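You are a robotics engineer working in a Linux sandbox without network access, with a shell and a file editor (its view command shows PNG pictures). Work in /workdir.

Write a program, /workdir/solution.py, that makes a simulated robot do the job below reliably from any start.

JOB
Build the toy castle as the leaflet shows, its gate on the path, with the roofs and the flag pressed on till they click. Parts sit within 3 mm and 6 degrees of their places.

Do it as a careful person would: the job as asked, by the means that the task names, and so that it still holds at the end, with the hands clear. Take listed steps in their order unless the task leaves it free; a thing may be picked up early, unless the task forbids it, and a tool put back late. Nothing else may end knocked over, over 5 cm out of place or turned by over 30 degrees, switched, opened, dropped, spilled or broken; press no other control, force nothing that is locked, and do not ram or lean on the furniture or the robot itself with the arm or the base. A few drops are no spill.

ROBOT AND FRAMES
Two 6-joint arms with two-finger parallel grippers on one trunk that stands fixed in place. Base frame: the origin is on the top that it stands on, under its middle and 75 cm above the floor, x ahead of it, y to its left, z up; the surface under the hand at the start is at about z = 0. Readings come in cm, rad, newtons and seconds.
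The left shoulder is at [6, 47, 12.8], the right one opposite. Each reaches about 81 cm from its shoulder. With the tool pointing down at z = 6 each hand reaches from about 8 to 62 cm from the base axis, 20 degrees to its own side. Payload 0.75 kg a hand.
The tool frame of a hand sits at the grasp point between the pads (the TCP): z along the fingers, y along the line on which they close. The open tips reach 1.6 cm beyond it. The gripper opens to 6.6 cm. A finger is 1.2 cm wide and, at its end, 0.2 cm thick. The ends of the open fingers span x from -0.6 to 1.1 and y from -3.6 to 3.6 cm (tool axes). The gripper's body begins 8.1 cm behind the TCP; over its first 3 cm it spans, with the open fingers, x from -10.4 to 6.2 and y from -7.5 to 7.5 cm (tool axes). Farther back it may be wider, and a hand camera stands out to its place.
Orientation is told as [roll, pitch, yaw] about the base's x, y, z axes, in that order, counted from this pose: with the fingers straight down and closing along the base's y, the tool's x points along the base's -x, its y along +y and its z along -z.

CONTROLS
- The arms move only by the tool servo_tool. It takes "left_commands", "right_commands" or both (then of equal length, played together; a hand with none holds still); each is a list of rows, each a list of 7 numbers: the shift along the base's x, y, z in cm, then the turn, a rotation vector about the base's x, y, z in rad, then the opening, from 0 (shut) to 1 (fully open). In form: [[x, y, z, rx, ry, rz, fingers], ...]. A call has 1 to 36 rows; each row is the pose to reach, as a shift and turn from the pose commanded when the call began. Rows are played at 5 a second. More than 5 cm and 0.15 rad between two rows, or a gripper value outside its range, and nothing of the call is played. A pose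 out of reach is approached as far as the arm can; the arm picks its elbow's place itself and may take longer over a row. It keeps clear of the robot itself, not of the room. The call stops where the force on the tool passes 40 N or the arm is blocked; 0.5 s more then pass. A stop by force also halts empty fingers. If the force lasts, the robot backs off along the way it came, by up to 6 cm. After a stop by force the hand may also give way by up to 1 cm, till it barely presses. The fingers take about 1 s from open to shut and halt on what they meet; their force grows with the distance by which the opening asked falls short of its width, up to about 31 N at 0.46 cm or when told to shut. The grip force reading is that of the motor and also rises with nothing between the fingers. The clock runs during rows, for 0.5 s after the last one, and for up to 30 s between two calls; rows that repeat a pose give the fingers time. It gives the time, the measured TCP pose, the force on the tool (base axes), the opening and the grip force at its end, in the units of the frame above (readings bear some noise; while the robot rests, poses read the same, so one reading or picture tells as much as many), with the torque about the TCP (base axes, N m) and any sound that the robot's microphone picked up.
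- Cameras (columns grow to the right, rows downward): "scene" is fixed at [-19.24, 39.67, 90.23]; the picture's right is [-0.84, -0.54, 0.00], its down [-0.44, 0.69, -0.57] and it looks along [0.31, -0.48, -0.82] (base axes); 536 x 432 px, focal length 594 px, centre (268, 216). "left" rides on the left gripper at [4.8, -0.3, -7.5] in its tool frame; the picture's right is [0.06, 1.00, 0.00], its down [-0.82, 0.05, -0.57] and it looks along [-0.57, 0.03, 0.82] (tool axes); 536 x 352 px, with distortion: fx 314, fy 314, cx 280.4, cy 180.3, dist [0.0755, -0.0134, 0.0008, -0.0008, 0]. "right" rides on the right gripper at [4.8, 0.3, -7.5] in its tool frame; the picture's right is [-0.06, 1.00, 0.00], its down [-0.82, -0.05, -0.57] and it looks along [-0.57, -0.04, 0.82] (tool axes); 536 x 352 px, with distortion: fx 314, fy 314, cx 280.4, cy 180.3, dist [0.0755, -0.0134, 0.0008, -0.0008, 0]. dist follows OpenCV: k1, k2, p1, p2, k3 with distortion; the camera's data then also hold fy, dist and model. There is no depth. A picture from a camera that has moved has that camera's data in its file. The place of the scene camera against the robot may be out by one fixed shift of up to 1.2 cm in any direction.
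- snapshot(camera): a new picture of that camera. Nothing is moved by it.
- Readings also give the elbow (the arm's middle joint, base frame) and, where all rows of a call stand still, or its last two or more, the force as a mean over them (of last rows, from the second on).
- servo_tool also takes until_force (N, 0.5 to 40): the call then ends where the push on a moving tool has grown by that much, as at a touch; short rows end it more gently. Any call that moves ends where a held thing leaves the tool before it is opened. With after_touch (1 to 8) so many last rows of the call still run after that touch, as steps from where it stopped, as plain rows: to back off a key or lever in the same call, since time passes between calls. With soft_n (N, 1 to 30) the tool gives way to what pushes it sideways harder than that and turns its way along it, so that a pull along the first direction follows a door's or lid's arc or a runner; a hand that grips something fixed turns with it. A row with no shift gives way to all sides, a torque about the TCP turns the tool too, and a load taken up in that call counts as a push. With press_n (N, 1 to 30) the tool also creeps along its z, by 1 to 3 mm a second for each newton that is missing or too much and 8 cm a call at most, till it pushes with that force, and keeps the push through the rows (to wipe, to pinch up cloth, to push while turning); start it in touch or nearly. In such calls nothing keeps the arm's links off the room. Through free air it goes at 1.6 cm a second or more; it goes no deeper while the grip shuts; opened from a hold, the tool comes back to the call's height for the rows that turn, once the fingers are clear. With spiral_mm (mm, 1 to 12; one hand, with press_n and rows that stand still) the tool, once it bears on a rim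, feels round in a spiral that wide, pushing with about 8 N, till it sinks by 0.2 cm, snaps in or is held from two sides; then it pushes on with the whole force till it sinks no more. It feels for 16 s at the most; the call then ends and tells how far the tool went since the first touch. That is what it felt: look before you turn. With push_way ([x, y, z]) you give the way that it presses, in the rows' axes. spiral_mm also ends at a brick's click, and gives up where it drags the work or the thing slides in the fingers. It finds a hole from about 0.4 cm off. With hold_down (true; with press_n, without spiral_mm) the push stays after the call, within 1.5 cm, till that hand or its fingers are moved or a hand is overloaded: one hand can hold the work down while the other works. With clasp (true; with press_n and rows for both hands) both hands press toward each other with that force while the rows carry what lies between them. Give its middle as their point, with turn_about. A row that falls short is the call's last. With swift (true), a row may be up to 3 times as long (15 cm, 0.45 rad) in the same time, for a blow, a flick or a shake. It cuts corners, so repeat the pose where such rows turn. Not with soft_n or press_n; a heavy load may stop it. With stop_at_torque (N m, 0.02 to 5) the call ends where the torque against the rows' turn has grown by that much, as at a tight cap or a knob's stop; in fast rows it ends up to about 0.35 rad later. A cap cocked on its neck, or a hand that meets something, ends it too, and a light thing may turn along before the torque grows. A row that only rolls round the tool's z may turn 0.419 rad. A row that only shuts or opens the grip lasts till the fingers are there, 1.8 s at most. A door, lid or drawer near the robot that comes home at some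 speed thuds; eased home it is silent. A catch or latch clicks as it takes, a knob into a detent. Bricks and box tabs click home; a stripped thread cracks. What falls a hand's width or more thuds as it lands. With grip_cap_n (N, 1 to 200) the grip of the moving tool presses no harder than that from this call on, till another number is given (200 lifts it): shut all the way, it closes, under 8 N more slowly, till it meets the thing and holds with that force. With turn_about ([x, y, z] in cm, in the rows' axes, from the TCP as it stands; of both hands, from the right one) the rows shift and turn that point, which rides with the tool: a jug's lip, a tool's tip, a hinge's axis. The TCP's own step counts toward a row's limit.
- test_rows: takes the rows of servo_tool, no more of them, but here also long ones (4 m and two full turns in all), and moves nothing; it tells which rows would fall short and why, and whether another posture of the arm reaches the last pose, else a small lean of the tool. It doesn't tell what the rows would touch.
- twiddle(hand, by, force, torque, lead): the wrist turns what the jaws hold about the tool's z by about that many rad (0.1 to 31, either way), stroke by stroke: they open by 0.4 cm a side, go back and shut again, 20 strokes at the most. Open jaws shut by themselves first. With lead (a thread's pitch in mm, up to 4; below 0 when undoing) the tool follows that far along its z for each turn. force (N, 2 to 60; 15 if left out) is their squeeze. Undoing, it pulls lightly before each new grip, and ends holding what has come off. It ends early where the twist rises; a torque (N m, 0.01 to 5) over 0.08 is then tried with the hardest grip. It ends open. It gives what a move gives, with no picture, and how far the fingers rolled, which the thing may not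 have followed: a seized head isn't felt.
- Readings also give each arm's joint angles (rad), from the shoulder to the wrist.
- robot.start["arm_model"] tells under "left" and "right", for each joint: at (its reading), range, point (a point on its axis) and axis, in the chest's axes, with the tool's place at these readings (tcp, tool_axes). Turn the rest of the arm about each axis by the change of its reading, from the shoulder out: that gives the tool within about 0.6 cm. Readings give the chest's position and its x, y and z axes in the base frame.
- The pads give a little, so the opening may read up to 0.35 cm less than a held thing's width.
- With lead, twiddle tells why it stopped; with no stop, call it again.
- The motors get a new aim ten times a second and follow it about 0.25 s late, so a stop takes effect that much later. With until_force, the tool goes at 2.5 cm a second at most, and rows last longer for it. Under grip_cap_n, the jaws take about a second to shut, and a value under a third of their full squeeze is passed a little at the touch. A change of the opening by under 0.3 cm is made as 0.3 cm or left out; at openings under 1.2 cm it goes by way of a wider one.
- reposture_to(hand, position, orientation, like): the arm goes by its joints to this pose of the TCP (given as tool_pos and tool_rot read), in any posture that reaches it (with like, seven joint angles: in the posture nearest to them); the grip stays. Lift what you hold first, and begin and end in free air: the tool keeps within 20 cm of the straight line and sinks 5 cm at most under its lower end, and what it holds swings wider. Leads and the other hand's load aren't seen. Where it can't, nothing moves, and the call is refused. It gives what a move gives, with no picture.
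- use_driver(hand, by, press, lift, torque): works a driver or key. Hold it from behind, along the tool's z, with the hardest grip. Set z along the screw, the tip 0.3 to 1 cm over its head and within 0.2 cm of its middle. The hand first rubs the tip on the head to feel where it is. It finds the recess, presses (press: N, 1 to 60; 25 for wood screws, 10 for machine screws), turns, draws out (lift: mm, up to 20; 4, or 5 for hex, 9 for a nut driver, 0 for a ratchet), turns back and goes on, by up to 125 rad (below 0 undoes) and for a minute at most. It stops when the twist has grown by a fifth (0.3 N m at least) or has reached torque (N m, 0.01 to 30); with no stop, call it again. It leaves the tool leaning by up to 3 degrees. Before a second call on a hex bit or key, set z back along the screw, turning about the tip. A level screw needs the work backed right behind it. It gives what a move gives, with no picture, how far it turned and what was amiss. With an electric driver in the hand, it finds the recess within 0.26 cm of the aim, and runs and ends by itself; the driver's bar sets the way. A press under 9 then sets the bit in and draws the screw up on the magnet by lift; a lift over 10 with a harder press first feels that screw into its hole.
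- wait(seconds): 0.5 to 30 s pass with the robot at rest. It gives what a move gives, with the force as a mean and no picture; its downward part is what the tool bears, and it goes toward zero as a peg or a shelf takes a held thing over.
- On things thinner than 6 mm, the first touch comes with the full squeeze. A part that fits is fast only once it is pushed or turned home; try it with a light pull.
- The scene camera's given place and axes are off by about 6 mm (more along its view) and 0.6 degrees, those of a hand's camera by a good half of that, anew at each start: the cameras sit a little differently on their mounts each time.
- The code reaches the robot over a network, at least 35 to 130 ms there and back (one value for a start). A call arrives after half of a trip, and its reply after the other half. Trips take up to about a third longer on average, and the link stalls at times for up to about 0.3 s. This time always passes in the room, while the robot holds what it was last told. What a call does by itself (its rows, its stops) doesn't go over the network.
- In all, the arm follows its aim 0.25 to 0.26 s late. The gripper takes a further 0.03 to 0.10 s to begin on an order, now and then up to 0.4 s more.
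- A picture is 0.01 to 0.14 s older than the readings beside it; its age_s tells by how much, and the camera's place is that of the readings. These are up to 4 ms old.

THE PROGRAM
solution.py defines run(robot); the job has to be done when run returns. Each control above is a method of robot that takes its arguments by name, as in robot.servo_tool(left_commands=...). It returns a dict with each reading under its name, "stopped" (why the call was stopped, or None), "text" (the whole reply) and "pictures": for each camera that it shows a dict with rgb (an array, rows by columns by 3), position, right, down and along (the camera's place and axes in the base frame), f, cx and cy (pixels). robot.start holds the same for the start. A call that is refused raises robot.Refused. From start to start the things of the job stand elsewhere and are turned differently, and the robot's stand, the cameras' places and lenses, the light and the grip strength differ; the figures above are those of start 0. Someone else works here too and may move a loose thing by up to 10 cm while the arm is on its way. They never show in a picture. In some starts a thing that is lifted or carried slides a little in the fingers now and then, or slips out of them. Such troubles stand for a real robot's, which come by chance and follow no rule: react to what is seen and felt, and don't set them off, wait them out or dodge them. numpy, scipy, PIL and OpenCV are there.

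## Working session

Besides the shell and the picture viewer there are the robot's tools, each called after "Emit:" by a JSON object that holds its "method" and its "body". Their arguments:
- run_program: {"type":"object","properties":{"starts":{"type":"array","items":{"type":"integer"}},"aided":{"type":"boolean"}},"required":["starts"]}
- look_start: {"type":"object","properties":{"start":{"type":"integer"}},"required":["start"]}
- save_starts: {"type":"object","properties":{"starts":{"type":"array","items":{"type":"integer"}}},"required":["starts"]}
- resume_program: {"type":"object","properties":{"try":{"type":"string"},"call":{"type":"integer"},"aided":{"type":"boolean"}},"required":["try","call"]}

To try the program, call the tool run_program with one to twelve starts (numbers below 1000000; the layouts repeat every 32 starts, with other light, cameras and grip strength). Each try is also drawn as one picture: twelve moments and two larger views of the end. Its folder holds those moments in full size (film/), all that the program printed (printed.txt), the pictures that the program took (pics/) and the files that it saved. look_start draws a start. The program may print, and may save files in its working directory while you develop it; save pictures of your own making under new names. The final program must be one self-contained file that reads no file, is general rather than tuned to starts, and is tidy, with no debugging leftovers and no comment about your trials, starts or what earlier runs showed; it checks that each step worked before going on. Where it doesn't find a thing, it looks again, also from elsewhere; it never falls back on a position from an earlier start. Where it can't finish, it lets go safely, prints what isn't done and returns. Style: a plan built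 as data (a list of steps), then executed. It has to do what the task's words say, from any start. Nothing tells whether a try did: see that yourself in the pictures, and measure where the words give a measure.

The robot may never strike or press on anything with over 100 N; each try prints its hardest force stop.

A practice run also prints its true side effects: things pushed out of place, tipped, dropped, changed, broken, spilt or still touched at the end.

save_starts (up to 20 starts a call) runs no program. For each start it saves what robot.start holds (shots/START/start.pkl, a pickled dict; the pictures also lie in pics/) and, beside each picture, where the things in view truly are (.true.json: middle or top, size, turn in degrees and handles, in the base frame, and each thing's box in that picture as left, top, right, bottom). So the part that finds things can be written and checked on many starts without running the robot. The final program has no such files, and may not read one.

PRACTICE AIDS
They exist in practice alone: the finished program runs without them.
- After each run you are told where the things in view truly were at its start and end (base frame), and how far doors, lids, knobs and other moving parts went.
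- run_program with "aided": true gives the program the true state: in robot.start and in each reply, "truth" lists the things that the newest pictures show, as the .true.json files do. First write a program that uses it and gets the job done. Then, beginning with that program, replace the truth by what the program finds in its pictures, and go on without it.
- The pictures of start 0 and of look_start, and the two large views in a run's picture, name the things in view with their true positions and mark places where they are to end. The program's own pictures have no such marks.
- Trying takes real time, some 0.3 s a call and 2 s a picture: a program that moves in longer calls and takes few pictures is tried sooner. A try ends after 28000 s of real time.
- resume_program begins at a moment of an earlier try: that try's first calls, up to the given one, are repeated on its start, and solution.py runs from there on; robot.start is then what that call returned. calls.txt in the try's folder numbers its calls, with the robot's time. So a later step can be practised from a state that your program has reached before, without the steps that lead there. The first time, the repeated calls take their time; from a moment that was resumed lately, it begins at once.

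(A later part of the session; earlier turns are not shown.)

```bash
cd /workdir && ls runs | tail -15 && ls runs/059_start309 | head -80 && cat runs/059_start309/log.txt | head -200
```

```text
056_start249
057_start248
058_start249
059_start304
059_start305
059_start306
059_start307
059_start308
059_start309
059_start310
059_start311
059_start312
059_start313
059_start314
059_start315
calls.txt
film
film.png
im000.jpg
im001.jpg
im002.jpg
im003.jpg
im004.jpg
im005.jpg
im006.jpg
im007.jpg
im008.jpg
im009.jpg
im010.jpg
im011.jpg
im012.jpg
im013.jpg
im014.jpg
im015.jpg
im016.jpg
im017.jpg
im018.jpg
im019.jpg
im020.jpg
im021.jpg
im022.jpg
im023.jpg
im024.jpg
im025.jpg
im026.jpg
im027.jpg
im028.jpg
im029.jpg
im030.jpg
im031.jpg
im032.jpg
im033.jpg
im034.jpg
im035.jpg
im036.jpg
im037.jpg
im038.jpg
im039.jpg
im040.jpg
im041.jpg
im042.jpg
im043.jpg
im044.jpg
im045.jpg
im046.jpg
im047.jpg
im048.jpg
im049.jpg
im050.jpg
im051.jpg
im052.jpg
im053.jpg
im054.jpg
im055.jpg
im056.jpg
im057.jpg
im058.jpg
im059.jpg
im060.jpg
im061.jpg
im062.jpg
im063.jpg
im064.jpg
im065.jpg
im066.jpg
im067.jpg
im068.jpg
im069.jpg
im070.jpg
im071.jpg
im072.jpg
im073.jpg
im074.jpg
im075.jpg
im076.jpg
  note [24.  0.] 0.88 lead 30 base [ 24.56  -0.29  -0.02   0.13  -1.5  128.7 ] views 1
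   sighting left 0.88 [ 0.01 -0.61  0.09 -0.45 -0.19  0.18]
   sighting left 0.87 [-0.54  0.17 -0.16  0.58  0.27 -0.08]
   sighting left 0.88 [ 0.13  0.08  0.25 -0.14 -0.73  0.37]
   sighting right 0.87 [ 1.1   0.76  0.62  0.98 -1.8  -0.82]
   sighting right 0.85 [ 0.15  0.05 -0.    0.8  -0.58 -0.24]
   sighting right 0.87 [-0.06 -0.05  0.26  1.03 -0.78 -0.17]
  note [59.  4.] 0.77 lead inf leaflet [ 58.96   3.6    0.03  -2.16   2.16 -97.45] views 8
   sighting left 0.87 [ 0.01 -0.16 -0.01 -0.26 -0.38  0.33]
   sighting left 0.87 [ 0.03 -0.   -0.   -0.1  -0.01 -0.09]
   sighting left 0.84 [ 0.03 -0.02 -0.03 -0.03  0.25 -0.01]
   sighting left 0.85 [ 0.01  0.1   0.06 -0.34  0.54  0.19]
   sighting left 0.85 [-0.03 -0.04  0.04  0.14  0.21  0.06]
   sighting right 0.86 [-0.07  0.01 -0.15  0.26 -0.38 -0.25]
   sighting right 0.84 [-0.1   0.   -0.07 -0.31  0.18 -0.1 ]
   sighting right 0.86 [-0.11 -0.09  0.01  0.23  0.17  0.08]
   sighting right 0.84 [-0.08  0.02 -0.02 -0.03  0.06 -0.12]
   sighting right 0.83 [-0.03 -0.03 -0.04 -0.35  0.08  0.02]
  note [ 28. -28.] 0.78 lead 145 board [  26.79  -30.52    0.03    0.05   -0.28 -101.95] views 25
  note [28. 18.] 0.88 lead 118 tall tower [ 28.19  18.17  -0.01  -0.01  -0.06 -13.73] views 25
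  note [16. 22.] 0.88 lead 120 short tower [16.01 22.67 -0.02 -0.28  0.04 -5.54] views 25
  note [46. 35.] 0.85 lead 63 short tower [ 45.18  34.86   0.05   0.04  -0.72 -59.41] views 25
  note [32. 32.] 0.84 lead inf red roof [31.49 31.12  0.01  0.13  0.21 12.25] views 25
  note [37. 21.] 0.82 lead inf dark roof [37.14 21.13  0.08  0.07  0.07 15.95] views 25
  note [ 7. 27.] 0.80 lead inf dark roof [ 6.58 27.56  0.01 -0.18 -0.1  30.85] views 25
  note [ 23. -26.] 0.80 lead inf wall [  22.69  -25.65    0.9    -0.32    0.33 -101.87] views 25
  note [ 28. -27.] 0.81 lead inf wall [  27.65  -26.68    0.95    0.11   -0.68 -101.85] views 25
  note [ 55. -26.] 0.87 lead inf gate [ 53.02 -26.7    0.01   0.2   -0.43 154.56] views 25
  note [ 29. -38.] 0.83 lead inf portcullis [  29.41  -37.55    0.97    1.27   -1.22 -101.81] views 25
  note [ 42. -16.] 0.89 lead inf flag [ 39.37 -18.59   0.84  50.28  94.76  82.03] views 25
SAVED 0 t 151.6 cpu 20 things 14
===== tall tower pick left 1.0 [   0.62   -0.      9.37   -0.   -150.     -0.  ]
   [0] t169 spot 0.87 0.86 [ 0.09 -0.11 -0.03  0.11 -0.32 -0.02]
   [1] t172 spot 0.86 0.85 [ 0.05  0.01  0.04  0.14 -0.2  -0.04]
       10.7  -3.3 z  20.8 b 0.9 P  0.3/ 0.3 [ 5.  7. -4.]
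        8.0  -1.9 z  14.3 b 0.1 P  0.2/ 0.3 [ 9.  8. -1.]
        5.2  -1.7 z   9.1 b 0.2 P  0.3/ 0.3 [ 3.  5. -0.]
        2.1  -0.5 z   4.1 b 0.3 P -0.4/ 0.3 [-1.  2. -2.]
        0.8   0.3 z   2.2 b 0.8 P -0.4/ 0.3 [-3.  0. -1.]
        0.2  -0.3 z   1.2 b 1.3 P  0.6/ 0.6 [-5. -1. -1.]
       -0.3  -0.1 z   0.2 b 1.6 P  1.0/ 1.0 [-5. -1. -1.]
       -0.7   0.2 z   1.5 b 0.3 P  0.7/ 1.0 [-6. -3. -1.]
       -0.7   0.1 z   1.4 b 1.2 P  0.2/ 1.0 [-7. -3. -2.]
       -0.7   0.2 z   1.4 b 2.5 P -1.1/ 1.0 [-8. -3. -3.]
       -0.1  -0.3 z   1.0 b 4.3 P  0.5/ 1.0 [-11.  -7.  -2.]
        0.9  -1.0 z   0.3 b 5.6 P  1.4/ 1.4 [-16. -11.  -4.]
        0.8  -0.5 z  -0.0 b 5.4 P  1.7/ 1.4 [-15. -10.  -3.]
   gripped 4.29 4.4 [-0.07 -0.03 -0.05  0.55 -0.79  0.5 ] 32.8
  put 0.5 0.0
   [2] t197 watch [0.89 0.51 0.51] [-0.03  0.12  0.02  0.65  0.48 -0.03]
       -0.1  -0.6 z   4.7 b 2.8 P  0.9/ 0.0 [-3.  3. -8.]
        0.3  -0.4 z   2.2 b 3.8 P  0.9/ 0.9 [-4. -0. -9.]
        0.5   0.6 z  -1.1 b 4.0 P  1.3/ 1.3 [-3. -2. -9.]
        0.1   1.2 z   7.4 b 0.0 P  0.5/ 1.3 [-1. -1. -8.]
       -0.0   1.2 z   7.4 b 0.2 P -2.6/ 1.3 [-1. -1. -9.]
       -0.6   0.9 z   7.9 b 0.9 P -4.4/ 1.3 [ -2.  -2. -10.]
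       -0.6   0.4 z   8.4 b 2.8 P -5.1/ 1.3 [ -4.  -2. -10.]
        0.4  -1.9 z  10.7 b 5.4 P -4.7/ 1.3 [-11.  -5. -10.]
        0.8  -2.7 z  10.3 b 7.4 P  2.4/ 1.3 [-14.  -7. -10.]
       -0.6   0.8 z   2.9 b 2.5 P  0.9/ 1.3 [ -7.  -4. -11.]
       -0.7   1.0 z   2.7 b 2.4 P -1.8/ 1.3 [ -7.  -3. -11.]
       -0.7   0.8 z   2.8 b 2.9 P -3.4/ 1.3 [ -7.  -3. -11.]
       -0.1  -0.4 z   4.2 b 4.4 P -4.6/ 1.3 [-11.  -6. -11.]
        0.2  -0.9 z   4.7 b 7.3 P -2.3/ 1.3 [-13.  -6. -11.]
        1.3  -2.0 z   4.3 b 9.3 P  2.0/ 1.3 [-18. -10. -12.]
       -0.4   1.3 z  -2.4 b 5.0 P  1.5/ 1.5 [-11.  -6. -11.]
       -0.4   1.5 z  -2.5 b 5.2 P -1.3/ 1.5 [-11.  -6. -11.]
       -0.3   1.2 z  -2.2 b 5.7 P -3.8/ 1.5 [-11.  -6. -11.]
        0.5  -1.1 z   0.5 b 8.6 P -3.8/ 1.5 [-18.  -9. -13.]
       -0.2  -1.3 z   4.8 b 4.0 P -3.0/ 1.5 [-11.  -0.   4.]
        0.3  -1.0 z   3.4 b 6.5 P -0.4/ 1.5 [-8. -1.  4.]
        1.4  -2.2 z   1.6 b 9.3 P  4.1/ 4.1 [-14.  -6.   3.]
        1.5  -0.7 z  -1.6 b 9.7 P  2.8/ 4.1 [-7. -6.  4.]
       -0.4   1.9 z  12.6 b 0.0 P  2.9/ 4.1 [ 1. -4.  3.]
       -0.6   1.7 z  10.3 b 0.0 P  2.8/ 4.1 [ 3. -3.  4.]
       -0.6   1.4 z  10.3 b 2.0 P  1.0/ 4.1 [ 3. -3.  4.]
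       -0.2  -1.4 z  10.1 b 4.4 P  2.9/ 4.1 [-1. -1.  7.]
        0.5  -3.6 z  10.3 b 7.6 P  7.9/ 4.1 [-7. -2. 11.]
        0.3  -4.1 z  10.4 b10.9 P 11.9/ 4.1 [-14.  -0.   1.]
   sunk -0.46 False
   [5] t226 seated tall tower 0.92 0.11 [ 0.06 -0.1   0.   -0.08 -0.05 -0.47]
SAVED 1 t 225.5 cpu 24 things 14
===== left tower pick left 0.5 [  -0.03    0.      7.04 -178.46    0.     23.49]
   [7] t240 spot 0.86 0.86 [-0.05  0.06 -0.14  0.27  0.03  0.48]
   [8] t243 spot 0.77 0.8 [ 0.06  0.05 -0.03  0.02 -0.53 -0.1 ]
        6.8  -0.9 z  25.5 b 0.6 P  3.5/ 3.5 [-2.  9. -1.]
        6.0   0.2 z  21.7 b 0.7 P  4.6/ 4.6 [-1.  9. -1.]
        4.8  -0.9 z  18.0 b 0.9 P  3.8/ 4.6 [-4.  9. -3.]
        3.5   0.1 z  13.9 b 0.7 P  4.1/ 4.6 [-1.  9. -1.]
        2.5  -0.6 z  10.2 b 1.0 P  3.7/ 4.6 [-2.  9. -1.]
        1.4  -0.0 z   6.5 b 1.3 P  4.1/ 4.6 [-1.  8. -1.]
        0.2   0.3 z   1.6 b 0.5 P  3.9/ 4.6 [-0.  6. -0.]
        0.4   0.4 z   0.3 b 0.4 P  3.9/ 4.6 [1. 7. 0.]
       -0.3  -0.2 z   2.6 b 0.5 P  4.6/ 4.6 [0. 7. 0.]
       -0.2  -0.2 z   0.1 b 0.0 P  4.7/ 4.7 [1. 7. 2.]
   gripped 4.29 4.4 [-0.02  0.02 -0.    0.02 -0.4  -0.1 ] 33.3
  put 0.4 0.0
   [9] t269 watch [0.8  0.36 0.36] [ 0.72 -0.61 -0.14 -0.14 -0.91  0.29]
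Setback: the left tower and its place are not seen as expected
  stand base 0.26 [ 0.43 -0.16  0.01 -0.07 -0.06 -2.39]
  stand base 0.67 [ 6.05 -8.36 -0.27 -1.07  0.46 -2.72]
  stand board 0.83 [-0.11  0.01  0.05 -0.06  0.09  0.37]
SAVED 2 t 286.5 cpu 29 things 14
  put 0.2 0.0
   [12] t296 watch [0.84 0.63 0.63] [ 0.03 -0.15 -0.11 -0.34  1.24 -1.12]
        1.0  -1.1 z   3.8 b 1.2 P -1.4/ 0.0 [1. 4. 1.]
        2.1  -3.5 z   3.8 b 3.9 P  4.2/ 0.0 [-8.  0.  4.]
       -0.9   1.0 z  -4.7 b 0.0 P  2.5/ 2.5 [0. 7. 4.]
       -0.9   1.0 z   4.7 b 0.0 P  0.9/ 2.5 [-0.  7.  4.]
       -0.8   1.0 z   4.7 b 0.2 P -1.0/ 2.5 [-0.  7.  4.]
       -0.5   1.0 z   4.9 b 0.7 P -3.5/ 2.5 [-1.  6.  5.]
        0.3   0.3 z   3.5 b 0.6 P -2.8/ 2.5 [-0.  7.  5.]
        0.8  -0.4 z   2.9 b 1.3 P -1.5/ 2.5 [-0.  7.  5.]
        0.8  -0.5 z   2.9 b 1.6 P  0.8/ 2.5 [0. 7. 5.]
        0.8  -0.6 z   2.9 b 1.8 P  2.7/ 2.5 [-0.  7.  5.]
        0.8  -0.5 z   2.7 b 1.9 P  5.8/ 2.5 [-1.  7.  5.]
        0.0  -0.1 z   0.2 b 1.0 P  1.9/ 2.5 [-0.  6.  5.]
        0.1  -0.3 z   1.4 b 0.9 P  3.0/ 2.5 [-2.  5.  5.]
        0.3  -0.6 z   0.3 b 1.6 P  3.4/ 3.4 [-4.  4.  6.]
        0.0  -0.2 z  16.1 b 0.0 P  3.4/ 3.4 [-4.  3.  6.]
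       -0.0  -0.2 z  15.6 b 1.4 P 10.4/ 3.4 [-5.  2.  5.]
        0.2  -0.6 z  15.5 b 3.7 P 11.6/ 3.4 [-7. -0.  3.]
        0.7  -0.8 z  15.5 b 6.6 P 12.9/ 3.4 [-10.  -5.   1.]
   sunk 0.05 False
   [15] t316 seated left tower 0.88 0.07 [ 0.04 -0.03  0.06 -0.2   0.11  0.29]
SAVED 3 t 315.8 cpu 31 things 14
===== right tower pick left 0.0 [ -0.25   0.     7.   180.    -0.     0.  ]
   [17] t328 spot 0.82 0.81 [-0.06 -0.09 -0.03 -0.14  0.16 -0.48]
   [18] t331 spot 0.79 0.79 [ 0.   -0.    0.01 -0.14  0.01  0.8 ]
        0.6  -0.6 z  25.5 b 1.4 P  5.1/ 5.1 [-3.  1. -9.]
       -0.2   0.2 z  18.8 b 1.1 P  4.7/ 5.1 [-3.  1. -7.]
       -0.2   0.3 z  12.5 b 1.1 P  3.5/ 5.1 [-3.  1. -7.]
       -0.5   0.4 z   6.3 b 1.2 P  3.8/ 5.1 [-3.  2. -6.]
        0.6   0.1 z   1.8 b 0.8 P  5.5/ 5.5 [-3.  1. -6.]
        0.3   0.2 z   0.1 b 0.4 P  3.8/ 5.5 [-4.  1. -6.]
       -0.2   0.2 z   2.1 b 0.8 P  3.9/ 5.5 [-4.  1. -6.]
        0.2   0.3 z   0.2 b 0.4 P  4.3/ 5.5 [-3.  2. -6.]
   gripped 4.29 4.4 [-0.02 -0.03 -0.02 -0.18  0.11  0.35] 32.5
  put 0.0 0.0
   [19] t351 watch [0.8  0.69 0.69] [ 0.03  0.11  0.09 -0.13  0.29 -0.34]
        0.4  -0.5 z   3.2 b 0.9 P  4.6/ 4.6 [-3.  4.  2.]
        0.1  -0.2 z   0.2 b 0.1 P  3.4/ 4.6 [-3.  4.  1.]
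       -0.2   0.6 z   9.0 b 0.2 P  4.2/ 4.6 [-2.  4.  2.]
       -0.4   0.9 z   8.6 b 0.0 P  3.9/ 4.6 [-1.  4.  2.]
       -0.9   1.3 z   6.9 b 0.0 P  1.2/ 4.6 [3. 7. 1.]
       -1.4   1.6 z   4.8 b 0.0 P -1.5/ 4.6 [ 7. 11.  2.]
       -1.2   1.5 z   3.3 b 0.0 P -2.0/ 4.6 [10. 12.  1.]
        0.1  -0.4 z   2.7 b 0.0 P -2.3/ 4.6 [ 8. 11.  1.]
        0.5  -0.6 z   2.7 b 1.2 P -1.2/ 4.6 [ 9. 11.  2.]
        0.6  -0.7 z   2.7 b 1.3 P  1.0/ 4.6 [ 8. 11.  2.]
        0.6  -0.7 z   2.7 b 1.4 P  4.2/ 4.6 [ 8. 11.  2.]
        0.6  -0.7 z   2.6 b 1.5 P  4.2/ 4.6 [ 9. 11.  2.]
        0.8  -0.2 z   1.0 b 1.4 P  2.8/ 4.6 [7. 8. 2.]
        0.8  -0.2 z   0.8 b 1.4 P  2.2/ 4.6 [7. 8. 2.]
        0.1   0.0 z   0.1 b 0.8 P  3.8/ 4.6 [7. 9. 3.]
        0.1   0.2 z  -1.4 b 0.0 P  1.5/ 4.6 [ 6.  1. -3.]
        0.1   0.3 z  16.5 b 1.9 P  2.8/ 4.6 [ 6.  1. -3.]
        0.2   0.2 z  16.1 b 3.9 P  3.2/ 4.6 [ 6. -0. -3.]
        0.1  -0.2 z  15.3 b 5.8 P 12.3/ 4.6 [ 3. -1. -2.]
   sunk 0.03 False
   [22] t373 seated right tower 0.89 0.1 [ 0.08 -0.01  0.07  0.05 -0.08 -0.4 ]
SAVED 4 t 373.1 cpu 35 things 14
===== left wall pick right 5.2 [ -4.54   0.     4.09 166.3    0.    68.88]
   [24] t394 spot 0.92 0.87 [ 0.12  0.14 -0.07  0.94 -0.22 -0.39]
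   [25] t397 spot 0.9 0.85 [-0.   -0.03  0.07  0.09 -0.18  0.09]
        3.4  16.1 z  15.9 b 0.3 P -0.9/ 0.0 [-9.  3. -1.]
        1.9  12.7 z  13.0 b 0.8 P -0.9/ 0.0 [-7.  4.  2.]
        1.6   9.9 z  11.9 b 3.3 P  2.7/ 2.7 [0. 3. 4.]
        1.9   9.6 z  11.2 b 4.4 P  4.9/ 4.9 [3. 3. 7.]
        2.0   9.8 z  10.9 b 5.8 P  7.0/ 4.9 [ 9.  3. 10.]
        1.8   9.2 z  10.5 b 6.8 P  9.6/ 4.9 [13.  4.  8.]
        1.8   9.2 z  10.5 b 8.4 P 11.5/ 4.9 [13.  4.  7.]
        1.9   9.0 z  10.4 b 9.8 P 12.5/ 4.9 [13.  4.  4.]
        1.9   8.9 z  10.4 b11.4 P 15.0/ 4.9 [13.  3.  4.]
        0.7   5.2 z  13.6 b 0.3 P 19.4/ 4.9 [13.  4.  2.]
       -0.3   1.1 z  14.0 b 0.8 P 19.2/ 4.9 [ 5.  6. -2.]
       -0.2   0.2 z  14.1 b 1.0 P 20.0/ 4.9 [ 6.  5. -3.]
       -0.1  -0.1 z  13.9 b 2.6 P 21.0/ 4.9 [ 9.  4. -2.]
Setback: the fingers do not get round the wall
  stand base 0.87 [-0.06  0.04 -0.    0.    0.   -0.42]
  stand board 0.88 [ 0.08 -0.13  0.14 -0.61 -0.09 -0.05]
  note [ 23. -26.] 0.81 lead inf wall [  22.72  -25.69    1.01    0.68   -0.71 -101.7 ] views 2
SAVED 5 t 427.6 cpu 49 things 14
===== left wall pick right 5.1 [ -4.58   0.     4.   161.78   0.    78.91]
   [26] t448 spot 0.84 0.78 [ 0.05  0.07 -0.14 -0.5  -0.19 -0.03]
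   [27] t451 spot 0.84 0.81 [-0.12 -0.01  0.1   0.62  0.32 -0.16]
        3.3  16.8 z  13.7 b 1.4 P -1.5/ 0.0 [-5. 10.  5.]
        2.2  11.5 z   9.4 b 0.8 P -1.3/ 0.0 [-3.  3.  1.]
        1.2   6.8 z   5.8 b 1.1 P -1.4/ 0.0 [-2.  4.  1.]
        0.4   2.4 z   2.8 b 1.4 P -0.7/ 0.0 [-2.  5.  2.]
        0.3   1.1 z   0.9 b 1.8 P -0.1/ 0.0 [-0.  3.  2.]
       -0.2  -0.8 z   0.8 b 2.2 P  0.9/ 0.9 [4. 3. 3.]
       -0.2  -1.1 z   3.5 b 1.3 P  0.9/ 0.9 [7. 2. 4.]
       -0.1  -1.0 z   3.6 b 1.4 P -3.4/ 0.9 [8. 1. 3.]
        0.2  -0.4 z   3.8 b 1.8 P -2.6/ 0.9 [10. -0.  4.]
        0.6   0.3 z   3.6 b 3.6 P -1.1/ 0.9 [12. -2.  4.]
        0.7   0.8 z   3.0 b 4.5 P -0.6/ 0.9 [16. -4.  2.]
        0.9   1.1 z   2.7 b 5.6 P  4.7/ 0.9 [19. -6.  3.]
        0.5   1.5 z   2.0 b 6.3 P  8.5/ 0.9 [23.  1.  7.]
       -0.6   0.3 z   1.5 b 5.9 P 11.1/ 0.9 [23.  6. 11.]
```

```bash
cd /workdir && wc -l src/*.py && cat src/80_builder.py
```

```text
    21 src/00_head.py
   250 src/10_geometry.py
   154 src/20_shapes.py
    70 src/30_chain.py
    59 src/35_body.py
   214 src/40_arm.py
    33 src/45_colour.py
   326 src/50_view.py
    44 src/55_calibration.py
   246 src/60_room.py
   118 src/65_parts.py
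    54 src/70_plan.py
   237 src/75_choice.py
   407 src/78_finder.py
   569 src/80_builder.py
    40 src/90_run.py
  2842 total


# ---------------------------------------------------------------- building

PLACES = {"base": np.eye(4), **{step.name: step.place for step in PLAN}}
LOOKOUTS = ((4, 10), (3, 12), (2, 8), (4, 14), (0, 10), (0, 14), (0, 7), (0, BACK))
SEEN = 0.4
PLAIN = {"tan": 0.63, "grey": 0.55, "yellow": 0.55}


def in_grip(part):
    """How well a part's pose in the fingers is known."""
    spread = np.linalg.inv(trust((0.3, 0.06, 0.3), (0.025, 0.1, 0.025), part.local))
    spread[5, 5] += 0.1 * part.kind.rolls
    return np.linalg.inv(spread)


def rolled(part):
    """The poses into which a part may have rolled about its own axis."""
    return [part.pose @ placed(yaw=angle) for angle in np.arange(-6, 7) * 0.15] if part.kind.rolls else [part.pose]


def slipped(part, before):
    """So much of the change in a held part's pose as can come of rolling, or of sliding and turning on the pads."""
    before = before @ placed(yaw=part.kind.rolls * twist(inv(before) @ part.local)[5])
    return untwist(twist(part.local @ inv(before)) * (1, 0, 1, 0, 1, 0)) @ before


def refind(views, thing, things, poses, shifts, weigh, count=3):
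    """Lays a thing on its edges, from where it is thought to be and from so many poses that suit its colour."""
    middle, starts = pose(thing.shape.solid.middle), []
    for _, T in seek(views, thing.shape, poses, shifts, [other for other in things if other is not thing], 0.06, count):
        if len(starts) < count and all(np.any(np.greater(gap(T @ middle, S @ middle), (0.5, 0.14))) for S in starts):
            starts.append(T)
    fit_from([{thing: T} for T in starts], views, [thing], lambda: {thing: weigh(thing)}, things, WIDE_FIT[1:])


def follow_slip(views, part, things):
    """Finds a held part anew if it has slid or turned between the fingers."""
    hand = part.parent.pose
    poses = [turned_about(T, apply(hand, PAD + Z), angle * hand[:3, 1])
             for T in rolled(part) for angle in np.arange(-7, 8) * 0.08]
    refind(views, part, things, poses, lattice(1.6, 0.12) @ hand[:3, [0, 2, 1]].T, in_grip, 6)
    if edge_share(views, [part], things) < 0.75:
        aside = [{part: part.pose @ pose(by * X)} for by in (-1.7, -0.85, 0.85, 1.7)]
        fit_from(aside, views, [part], lambda: {part: in_grip(part)}, things, WIDE_FIT)


class Builder:
    """Takes the parts and sets them in."""

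    def __init__(self, finder):
        self.finder, self.room = finder, finder.room
        self.built, self.fast, self.flawed = {"base": self.room.base}, [], []
        self.failed_grips, self.scene, self.clicking = [], self.room.base.pose[:3, 3], None

    def open_steps(self):
        return [step for step in PLAN if step.name not in self.built]

    def seat(self, step):
        """Where a part has to go, as the parts that take it in stand now."""
        nominal = self.room.base.pose @ step.place
        spots = np.array([spot + height * Z for _, spot, height in step.guides])
        found = np.array([apply(inv(nominal) @ self.built[name].pose @ inv(PLACES[name]) @ step.place, spot)
                          for (name, _, _), spot in zip(step.guides, spots)])
        a, b = (points[:, :2] - points[:, :2].mean(axis=0) for points in (spots, found))
        turn = placed(yaw=np.arctan2((a[:, 0] * b[:, 1] - a[:, 1] * b[:, 0]).sum(), (a * b).sum() + 1e-6))
        return nominal @ shifted(turn, (found - apply(turn, spots)).mean(axis=0) * (1, 1, 0))

    def expect_click(self, arm, step, part):
        """Notes which part a click will stand for from now on, if any."""
        self.room.ear.clicked, self.clicking = False, (arm, step, part) if step.clicks else None

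    # -- taking

    def spot(self, arm, part, views, reach):
        """Finds a part, and the things next to it, as they stand to this arm's hand."""
        room, giver, before, local = self.room, self.room.other(arm), part.pose, part.local
        views.insert(0, room.look(arm))
        if giver.held is part:
            shifts = lattice(reach, 0.12) @ views[0].camera.pose[:3, :3].T
            (_, T), = seek(views[:1], part.shape, [before], shifts, [], 0.06)
            loose = {giver.hand: trust(0.4, 0.02)}
            fit_from([{giver.hand: T @ inv(local)}], views[:1], [part], lambda: loose, room.things, WIDE_FIT)
            follow_slip([views[0], views[-1]], part, room.things)
            fit([(views[0], part), (views[-1], part)], {**loose, part: in_grip(part)}, room.things)
        else:
            for thing in room.things:
                near = thing.distance(before[:3, 3]) < 9 and reach > 1
                if thing is part.parent or near and thing.parent is None and thing.kind not in (LEAFLET, part.kind):
                    refind(views[:1], thing, room.things, [thing.pose], lattice(reach, 0.2),
                           lambda one: resting(one, 0.2, 0.1, 0.005))
            tilt = 0.05 if part.kind is FLAG else 0.02
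            refind(views[:1], part, room.things, [part.pose], lattice(reach, 0.12),
                   lambda one: resting(one, 0.3, 0.2, tilt))
        found = edge_share(views[:1], [part], room.things)
        SHOW("spot", views[:1], [part], room, round(found, 2), round(merit(views[:1], part, room.things), 2), six(inv(before) @ part.pose))  #DEV
        doubtful = part.parent is None and found < 0.75 and merit(views[:1], part, room.things) < max(
            FAIR, rival(views[:1], part, room.things).merit - 0.05)
        if found < 0.7 * SEEN or doubtful:
            part.local = local
            raise Trouble(f"the {part.kind.name} is not where it was")

    def face(self, arm, part, there):
        """Goes to where the hand has a part in view, some way back from this pose."""
        room = self.room
        arm.open_wide()
        poses = np.array([there @ pose((aside, 0, -back)) for aside, back in LOOKOUTS])
        obstacles = room.obstacles(arm, alone=not room.other(arm).held)
        for margin in (MARGIN, 0.3):
            q, good = room.usable(arm, poses, obstacles, margin)
            if good.any():
                return room.travel(arm, q[good][0])
        raise Trouble(f"no way to look at the {part.kind.name}")

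    def grip(self, arm, part, k, tool):
        """Closes in on a part, looking twice on the way, and shuts the fingers on it; tells whether squarely."""
        grips, giver = part.kind.grips, self.room.other(arm)
        askew = gap(tool, grips.tools[k])[1]
        span, squarely = grips.span(k, askew), grips.squaring[k] or askew < 0.01
        turning = inv(tool) @ grips.tools[k] if squarely else np.eye(4)
        self.face(arm, part, part.pose @ tool)
        views = [self.room.look(giver)] if giver.held is part else []
        self.spot(arm, part, views, 1.5)
        if part.parent is None:
            there = part.pose @ tool
            turn_right(views, part, self.room.things, 15)
            if gap(there, part.pose @ tool)[1] > 0.1: print("   turned otherwise")  #DEV
            tool = inv(part.pose) @ there
        way_out = backed(part.pose @ tool, BACK + 0.5)
        way_in = arm.joints(np.array([way_out, backed(part.pose @ tool, 3.0)]))
        if self.room.clear(arm, way_in, self.room.obstacles(arm, [part], alone=True), 0.3).min() < 0.1:
            arm.jaws(span)
        try:
            arm.slide(shifted(backed(part.pose @ tool, BACK), 0.3 * Z), 3.0)
            arm.slide(shifted(backed(part.pose @ tool, 3.0), 0.3 * Z))
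            self.spot(arm, part, views, 0.8)
            there = part.pose @ tool
            arm.jaws(span)
            arm.advance(shifted(there, 0.3 * Z), grips.spots[k], 0.6, there[:3, 2], within=0.2)
            if not arm.advance(there, grips.spots[k], 0.2, within=0.1, firm=5) or part.parent is self.room.base:
                arm.slide(shifted(arm.hand.pose, 0.08 * Z))
            elif gap(there, arm.hand.pose)[0] > 0.3:
                arm.slide(there)
            off = inv(there) @ arm.hand.pose
            if np.linalg.norm(off[:3, 3]) > 0.7:
                raise Trouble(f"the fingers do not get round the {part.kind.name}")
            arm.jaws(0.0)
            print("   gripped", arm.width, grips.widths[k], six(off), arm.reply[arm.side + "_grasp_force"])  #DEV
            slack = 0.0 if squarely else 2.5 * askew
            if not max(grips.widths[k] - 0.4 - slack, 0.06) < arm.width < grips.widths[k] + 0.3 + slack:
                raise Trouble(f"the grip on the {part.kind.name} failed")
        except Trouble:
            arm.jaws(max(span, arm.width + 0.5))
            arm.slide(way_out)
            raise
        arm.held, arm.held_width = part, arm.width
        part.parent, part.local = arm.hand, inv(tool @ turning @ pose(off[:3, 3] * (1, 0, 1)))
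        return squarely

    def check_hold(self, arm):
        if arm.lost_hold():
            raise Trouble(f"the {arm.held.kind.name} slipped out of the fingers")

    def in_the_way(self, part):
        """Tells whether a part that has not been built in reaches over the base."""
        points = apply(inv(self.room.base.pose) @ part.pose, part.shape.cloud.points)
        return BASE.shape.bulk.distance(points * (1, 1, 0) + 0.6 * Z).min() < -0.3

    def take(self, steps):
        """Picks up the part for that one of these steps which is easiest, or else the one that is in the way."""
        room, options = self.room, []
        pairs = [(step, part) for step in steps for part in room.all_of(step.kind) if part not in self.built.values()]
        for step, part in [pair for pair in pairs if self.in_the_way(pair[1])] or pairs:
            if all(option[0] > 5 for option in options):
                shunned = [(arm, k) for kind, arm, k in self.failed_grips if kind is part.kind]
                options.append((*Choice(room, part, step, self.seat(step)).pick(shunned), step, part))
        if not options:
            self.seek_in_place(steps)
            raise Trouble(f"there was no loose part for the {steps[0].name}")
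        cost, arm, k, tool, step, part = min(options, key=lambda option: option[0])
        if cost == np.inf or part.parent is None and sum(kind is part.kind for kind, _, _ in self.failed_grips) > 2:
            self.failed_grips.clear()
            if not self.nudge(step, part) and self.in_the_way(part):
                self.make_room(part)
            raise Trouble(f"the {part.kind.name} could not be gripped where it was")
        print("=====", step.name, "pick", arm.side, round(cost, 1), six(tool))  #DEV
        self.expect_click(arm, step, part)
        if not self.pick_up(arm, part, k, tool):
            self.put_down(arm)
            raise Trouble(f"the {part.kind.name} has to be gripped anew, squarely")
        return arm, step

    def seek_in_place(self, steps):
        """Looks whether the parts of these steps, which are not on the table, are in their places after all."""
        for step in steps:
            views = self.look_round([step])
            self.note_built(step, Thing(step.kind, step.place, self.room.base))
            with suppress(Trouble):
                self.inspect(step, views)

    def nudge(self, step, part):
        """Pushes a part along the table to where it is easier to grip; tells whether there was a way to."""
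        room, choice = self.room, Choice(self.room, part, step, self.seat(step))
        options = [(cost + choice.outlook(shifted(part.pose, way)), arm, inv(part.pose) @ start, way)
                   for arm in room.arms for cost, start, way in nudges(room, arm, part)]
        self.scene = part.pose[:3, 3]
        if options:
            cost, arm, tool, way = min(options, key=lambda option: option[0])
            print("===== nudge", part.kind.name, arm.side, round(cost, 1), six(part.pose @ tool), way.round(1))  #DEV
            room.park(room.other(arm))
            try:
                self.face(arm, part, part.pose @ tool)
                self.spot(arm, part, [], 1.5)
                start = part.pose @ tool
                arm.jaws(0.0)
                room.travel(arm, arm.joints(backed(start, BACK)))
                if arm.advance(start, FINGERTIP, 0.6, start[:3, 2], firm=5):
                    arm.advance(shifted(start, way), FINGERTIP, 0.6, unit(way), firm=5)
                arm.slide(backed(arm.hand.pose, BACK))
            finally:
                room.forget(part)
        return bool(options)

    def pick_up(self, arm, part, k, tool):
        """Grips a part and lifts it; tells whether it is held squarely."""
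        self.scene = part.pose[:3, 3]
        self.room.park(self.room.other(arm))
        try:
            squarely = self.grip(arm, part, k, tool)
        except Trouble:
            self.failed_grips.append((part.kind, arm, k))
            self.room.forget(part)
            raise
        self.failed_grips.clear()
        if self.room.ear.clicked:
            raise Trouble(f"the {part.kind.name} clicked home as it was gripped")
        self.lift(arm)
        return squarely

    def foreseeing(self, step):
        """Lets the room look as it will at the latest when this step's turn comes."""
        room = self.room
        before = [other for other in self.open_steps() if other.number <= step.number and other is not step]
        gone = {other.kind for other in before if other.number < step.number}
        staying = [thing for thing in room.things if thing.kind not in gone or thing in self.built.values()]
        return room.supposing(staying + [Thing(other.kind, other.place, room.base) for other in before])

    def clear_site(self, number):
        """Moves those parts of later steps away that are in the way, or hard to take once the castle has grown."""
        room = self.room
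        for step in {step.kind: step for step in self.open_steps() if step.number > number}.values():
            for part in room.all_of(step.kind):
                if part.parent is None and gap(part.pose, room.base.pose)[0] < 28:
                    with self.foreseeing(step):
                        later = np.inf if self.in_the_way(part) else easiest_pick(room, part)[0]
                    if later > 5:
                        cost, arm, k, tool = easiest_pick(room, part)
                        if cost < later - 2:
                            print("===== clearing", part.kind.name, arm.side, cost, later)  #DEV
                            self.pick_up(arm, part, k, tool)
                            self.put_down(arm)

    def make_room(self, part):
        """Takes one of the parts built in last out again, if that frees a part that is hemmed in on the base."""
        room, options = self.room, []
        done = [step for step in PLAN if step.name in self.built]
        for step in done:
< truncated lines 286-289 >
...[0], step.name, *start))
        cost, name, arm, k, tool = min(options, key=lambda option: option[0], default=[np.inf] * 5)
        print("===== making room", cost, name)  #DEV
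        if cost < np.inf:
            self.pick_up(arm, self.built.pop(name), k, tool)
            self.put_down(arm)

    def lift(self, arm):
        """Lifts the held part straight up, by 3 cm or until it is free of what is round it."""
        heights = np.arange(3, 13.0)
        poses = np.array([shifted(arm.held.pose, height * Z) for height in heights])
        free = clearance([(arm.held.shape.cloud, poses)], self.room.obstacles(arm, alone=True), 0.6) >= 0.6
        arm.slide(shifted(arm.hand.pose, heights[free.argmax()] * Z))
        self.check_hold(arm)

    def pass_on(self, giver, k, T):
        """Hands the part over to the other hand."""
        room, taker, part = self.room, self.room.other(giver), giver.held
        room.travel(giver, giver.joints(T @ inv(part.local)))
        self.check_hold(giver)
        self.grip(taker, part, k, part.kind.grips.tools[k])
        self.let_go(giver)
        self.check_hold(taker)
        return taker

    def let_go(self, arm):
        arm.held = None
        arm.send([arm.idle_aim()])
        arm.jaws(arm.width + 1.3)
        arm.slide(backed(arm.hand.pose, BACK))

    def put_down(self, arm):
        """Lays the held part on a free spot of the table, from which it is easy to take to its seat."""
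        room, part = self.room, arm.held
        for tip in (0.0, 0.3, 0.6, 1.0):
            places = resting_places(room, arm, part, tip)[:24]
            if places:
                break
        else:
            raise Trouble(f"there is no place to lay the {part.kind.name} down")
        step = next(step for step in self.open_steps() if step.kind is part.kind)
        with self.foreseeing(step):
            choice = Choice(room, part, step, room.base.pose @ step.place)
            _, T = min(places, key=lambda place: place[0] + choice.outlook(place[1]))
        print("  put down", six(T))  #DEV
        self.scene, tool = T[:3, 3], T @ inv(part.local)
        room.travel(arm, arm.joints(shifted(tool, 3 * Z)))
        self.check_hold(arm)
        arm.advance(shifted(tool, -1.5 * Z), PAD, 0.4, firm=4)
        part.put(T)
        if tip:
            room.forget(part)
        self.let_go(arm)

    # -- setting in

    def lookout(self, arm, step, earlier=()):
        """Takes the other hand to where it sees best how the held part stands to its guides, and how it has rolled."""
        room, part, other = self.room, arm.held, self.room.other(arm)
        guides = [self.built[name] for name, _, _ in step.guides]
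        spots = [apply(self.seat(step), spot + height * Z) for _, spot, height in step.guides]
        known = {guide: trust(0.05, 0.01) for guide in guides}
        known.update({part: 16 * in_grip(part), room.base: trust(0.08, 0.002)})
        rows = np.vstack([(motion(part, point, list(known)) - motion(guide, point, list(known))) * [[1], [1], [0.3]]
                          for guide, point in zip(guides, spots)])
        rows = np.vstack([rows, part.kind.rolls * np.eye(rows.shape[1])[6 * list(known).index(part) + 5]])
        other.open_wide()
        for near, far, lean in ((16, 27, 1.2), (20, 38, 1.4), (25, 50, 1.5)):
            poses = room.gazes(other, np.mean(spots, axis=0), near, far, lean, 900)
            for q in room.best_gazes(other, poses, known, rows, earlier)[:3]:
                path = room.route(other, q)
                if path is not None and other.follow(path):
                    return
        raise Trouble("no place to watch from")

    def watch(self, arm, step):
        """Finds how the held part stands to the parts that take it in; tells whether surely.

        The other hand looks from where it is and from one more side, and the holding hand looks, too.
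        """
        room, part, castle = self.room, arm.held, list(self.built.values())
        guides = [guide for guide in {self.built[name] for name, _, _ in step.guides} if guide is not room.base]
        first = room.look(room.other(arm))
        self.lookout(arm, step, [first])
        views = [room.look(room.other(arm)), first, room.look(arm)]
        before = inv(self.seat(step)) @ part.pose  #DEV
        loose = {room.base: trust(0.3, 0.008), **{view.hand: trust(0.3, 0.01) for view in views[:2]}}
        fit(list(itertools.product(views, castle)), loose, room.things, WIDE_FIT)
        follow_slip(views, part, room.things)
        planes = (np.eye(3), views[0].camera.pose[:3, :3])
        seen = [seek(views[:1], part.shape, [part.pose], lattice(1.8, 0.12) @ plane.T, castle, 0.06)[0][1]
                for plane in planes]
        starts = [{node: part.pose @ inv(T) @ node.pose for node in loose} for T in seen if gap(T, part.pose)[0] > 0.2]
        fit_from(starts, views, castle + [part], lambda: loose, room.things, WIDE_FIT)
        loose.update({guide: trust((0.06, 0.06, 0.03), (0.004, 0.004, 0.03)) for guide in guides})
        fit(list(itertools.product(views, castle + [part])), {**loose, part: in_grip(part)}, room.things)
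        if part.shape.marks.size:
            turn_right(views, part, room.things, 25)
        shares = [edge_share(views, some, room.things) for some in ([part], castle, guides or castle)]
        SHOW("watch", views, [part] + castle, room, np.round(shares, 2), six(inv(self.seat(step)) @ part.pose @ inv(before)))  #DEV
        return min(shares) > SEEN and shares[0] > PLAIN.get(part.shape.colour, SEEN)

    def set_in(self, arm, step, twin, short):
        """Lowers the held part into its place; short tells how far it is to slide down by itself.

        Tells whether it did so; it does not if the part has slid far in the fingers.
        """
        room, part, planned = self.room, arm.held, arm.held.local
        rims = sorted({height for _, _, height in step.guides}, reverse=True)

        def tool_at(height, give=0.0):
            return shifted(self.seat(step) @ pose(give * X) @ twin, aside + height * Z) @ inv(part.local)

        def end_at(rim):
            return np.mean([spot for _, spot, height in step.guides if height == rim], axis=0)

        def spot_at(rim):
            return apply(part.local @ inv(twin), end_at(rim))

        def height():
            return arm.short_of(tool_at(0), spot_at(rims[-1]))[0]

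        def enter(rim):
            """A plate or a pole that catches on a rim turns in the fingers, which is seen but hardly felt."""
            before, give = part.local, -0.025 * end_at(rim)[0]
            arm.advance(tool_at(rim + 0.6, give), spot_at(rim), 0.5)
            entered = arm.advance(tool_at(max(rim - 0.45, 0.45), give), spot_at(rim), 0.12, within=0.06, firm=10)
            if not entered or room.ear.clicked or not (step.slides or part.kind.rolls):
                return entered
            seen = self.watch(arm, step)
            part.local = slipped(part, before)
            return seen and np.all(np.less(gap(inv(before), inv(part.local)), (0.35, 0.045)))

        def sink():
            arm.advance(tool_at(short + 0.3), spot_at(rims[-1]), 0.6)
            if not short:
                arm.advance(tool_at(-1.5), spot_at(rims[-1]), 0.2, firm=6)
            print("   sunk", round(height() - short, 2), room.ear.clicked)  #DEV
            return height() < short + 0.45

        self.scene, aside = self.seat(step)[:3, 3], np.zeros(3)
        self.expect_click(arm, step, part)
        room.travel(arm, arm.joints(tool_at(rims[0] + 2.6)))
        self.check_hold(arm)
        self.lookout(arm, step)
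        for attempt in range(7):
            if not self.watch(arm, step):
                raise Trouble(f"the {step.name} and its place are not seen as expected")
            if np.any(np.greater(gap(inv(planned), inv(part.local)), (0.6, 0.12))):
                return False
            arm.slide(tool_at(rims[0] + 1.2))
            if all(enter(rim) for rim in rims) and sink() or room.ear.clicked:
                break
            print("   blocked at", round(height(), 2))  #DEV
            self.check_hold(arm)
            arm.send([arm.idle_aim()])
            arm.slide(shifted(arm.hand.pose, (rims[0] + 1.8 - height()) * Z))
            aside = 0.07 * (attempt % 2) * unit(room.random.normal(size=3) * (1, 1, 0))
        else:
            raise Trouble(f"the {step.name} does not go in")
        self.check_hold(arm)
        arm.held, grip, spot = None, tool_at(0), spot_at(rims[-1])
        part.put(self.seat(step), room.base)
        if step.clicks and not arm.press(spot) and part.kind is not FLAG:
            self.press_slopes(arm, grip)
        self.leave(arm, step, part)
        return True

    def note_built(self, step, part):
        part.put(self.seat(step), self.room.base)
        self.built[step.name], self.room.things = part, self.room.but(part) + [part]

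    def leave(self, arm, step, part):
        """Lets go of a part in its place and checks it; it is fast if it has clicked."""
        room = self.room
        self.note_built(step, part)
        if room.ear.clicked:
            self.fast.append(step.name)
            room.ear.clicked = False
        self.let_go(arm)
        self.inspect(step, [room.look(room.other(arm)), room.look(arm)])

    def press_slopes(self, arm, grip):
        """Presses a roof home with the fingertips on two of its slopes, starting from the grip on its rim."""
        arm.send([arm.idle_aim()])
        arm.jaws(WIDEST)
        arm.slide(shifted(grip, 3.2 * Z))
        arm.jaws(3.4)
        arm.advance(grip, FINGERTIP, 0.2, within=0.1, firm=5)
        arm.press(FINGERTIP, 33.0)
        arm.slide(shifted(arm.hand.pose, 0.5 * Z))

    def misplaced(self, steps, views):
        """Measures how the parts of these steps sit, and gives the steps whose parts are out of place."""
        if not views:
            raise Trouble("there is no place to look at the castle from")
        room, pairs = self.room, list(itertools.product(views, self.built.values()))
        hands = {view.hand: trust(0.3, 0.01) for view in views}
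        parts, wrong = [self.built[step.name] for step in steps], []
        fit(pairs, hands, room.things, WIDE_FIT)
        for part in parts:
            if part.kind.rolls:
                refind(views, part, room.things, rolled(part), lattice(0.2, 0.1),
                       lambda one: trust(0.1, (0.02, 0.02, 0.3)))
        fit(pairs, {**hands, **{part: trust(0.3, 0.05) for part in parts}}, room.things, WIDE_FIT[1:])
        for step, part in zip(steps, parts):
            middle = pose(part.shape.solid.middle)
            shift, turn = gap(step.place @ middle, part.local @ middle)
            SHOW("seated", views if len(steps) == 1 else views[:0], [part, room.base], room, step.name, round(edge_share(views, [part], room.things), 2), round(shift, 2), six(inv(step.place) @ part.local))  #DEV
            if shift > (0.5 if step.sunken else 0.28) or turn > 5 * DEG or not self.in_sight(step, views):
                wrong.append(step)
        return wrong

    def in_sight(self, step, views):
        return edge_share(views, [self.built[step.name]], self.room.things) > (0.25 if step.sunken else SEEN)

    def look_round(self, steps):
        middles = [apply(self.seat(step), step.kind.shape.solid.middle) for step in steps]
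        return self.finder.look_round(np.array(middles))

    def inspect(self, step, views):
        """Checks a part that has been set in; if it is out of place or has not clicked, it is to be set in again."""
        wrong = False
        if step.name not in self.fast:
            if self.misplaced([step], views):
                views = self.look_round([step])
                wrong = self.misplaced([step], views)
            if wrong or step.clicks:
                if wrong and not self.in_sight(step, views):
                    self.room.forget(self.built[step.name])
                del self.built[step.name]
                raise Trouble(f"the {step.name} does not sit right")

    def look_over(self):
        """Looks the whole castle over, and notes the parts that seem out of place at a second look, too."""
        doubtful = self.misplaced(PLAN, self.look_round(PLAN))
        self.flawed = doubtful and self.misplaced(doubtful, self.look_round(doubtful))

    def bring(self, arm, step):
        """Brings the held part to its place, by way of the other hand or of the table if that is easier."""
        part = arm.held
        for _ in range(5):
            grip, seat = inv(part.local), self.seat(step)
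            (cost,), (way,) = puts(self.room, arm, part, step, seat, grip[None], np.array([arm.width]))
            if cost > HANDOVER_COST + 2:
                choice = Choice(self.room, part, step, seat)
                further, k, T = choice.pass_on(arm, grip, arm.width, False)
                if min(cost, further) == np.inf:
                    further, k, T = choice.pass_on(arm, grip, arm.width, True)
                if further < cost:
                    print("  handover", round(further, 1), six(part.kind.grips.tools[k]), six(T))  #DEV
                    arm = self.pass_on(arm, k, T)
                    continue
            print("  put", round(cost, 1), way and way[1])  #DEV
            if way is None:
                break
            if self.set_in(arm, step, *way):
                return
        self.put_down(arm)
        raise Trouble(f"the {step.name} has to be gripped anew")

    def go_on(self):
        """Does one more step of the leaflet, or checks the whole castle; tells whether it is finished."""
        steps = self.open_steps()
        steps = [step for step in steps if step.number == steps[0].number]
        holder = next((arm for arm in self.room.arms if arm.held), None)
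        if holder:
            step = next((step for step in steps if step.kind is holder.held.kind), None)
            self.bring(holder, step) if step else self.put_down(holder)
        elif steps:
            self.clear_site(steps[0].number)
            self.bring(*self.take(steps))
        else:
            self.look_over()
        return not steps

    def recover(self, afresh):
        """Takes the hands up and looks at what has happened; afresh, a held part is laid down first.

        A part that has clicked in the meantime is fast, and is left where it is.
        """
        room = self.room
        if room.ear.clicked and self.clicking:
            self.leave(*self.clicking)
        room.ear.clicked = False
        for arm in room.arms:
            if arm.held:
                arm.jaws(0.0)
            if arm.lost_hold():
                self.scene = arm.hand.pose[:3, 3]
                room.forget(arm.held)
                arm.held = None
            with suppress(Trouble):
                if arm.held:
                    self.put_down(arm) if afresh else self.lift(arm)
                else:
                    arm.jaws(WIDEST)
        self.finder.review(self.scene)
```

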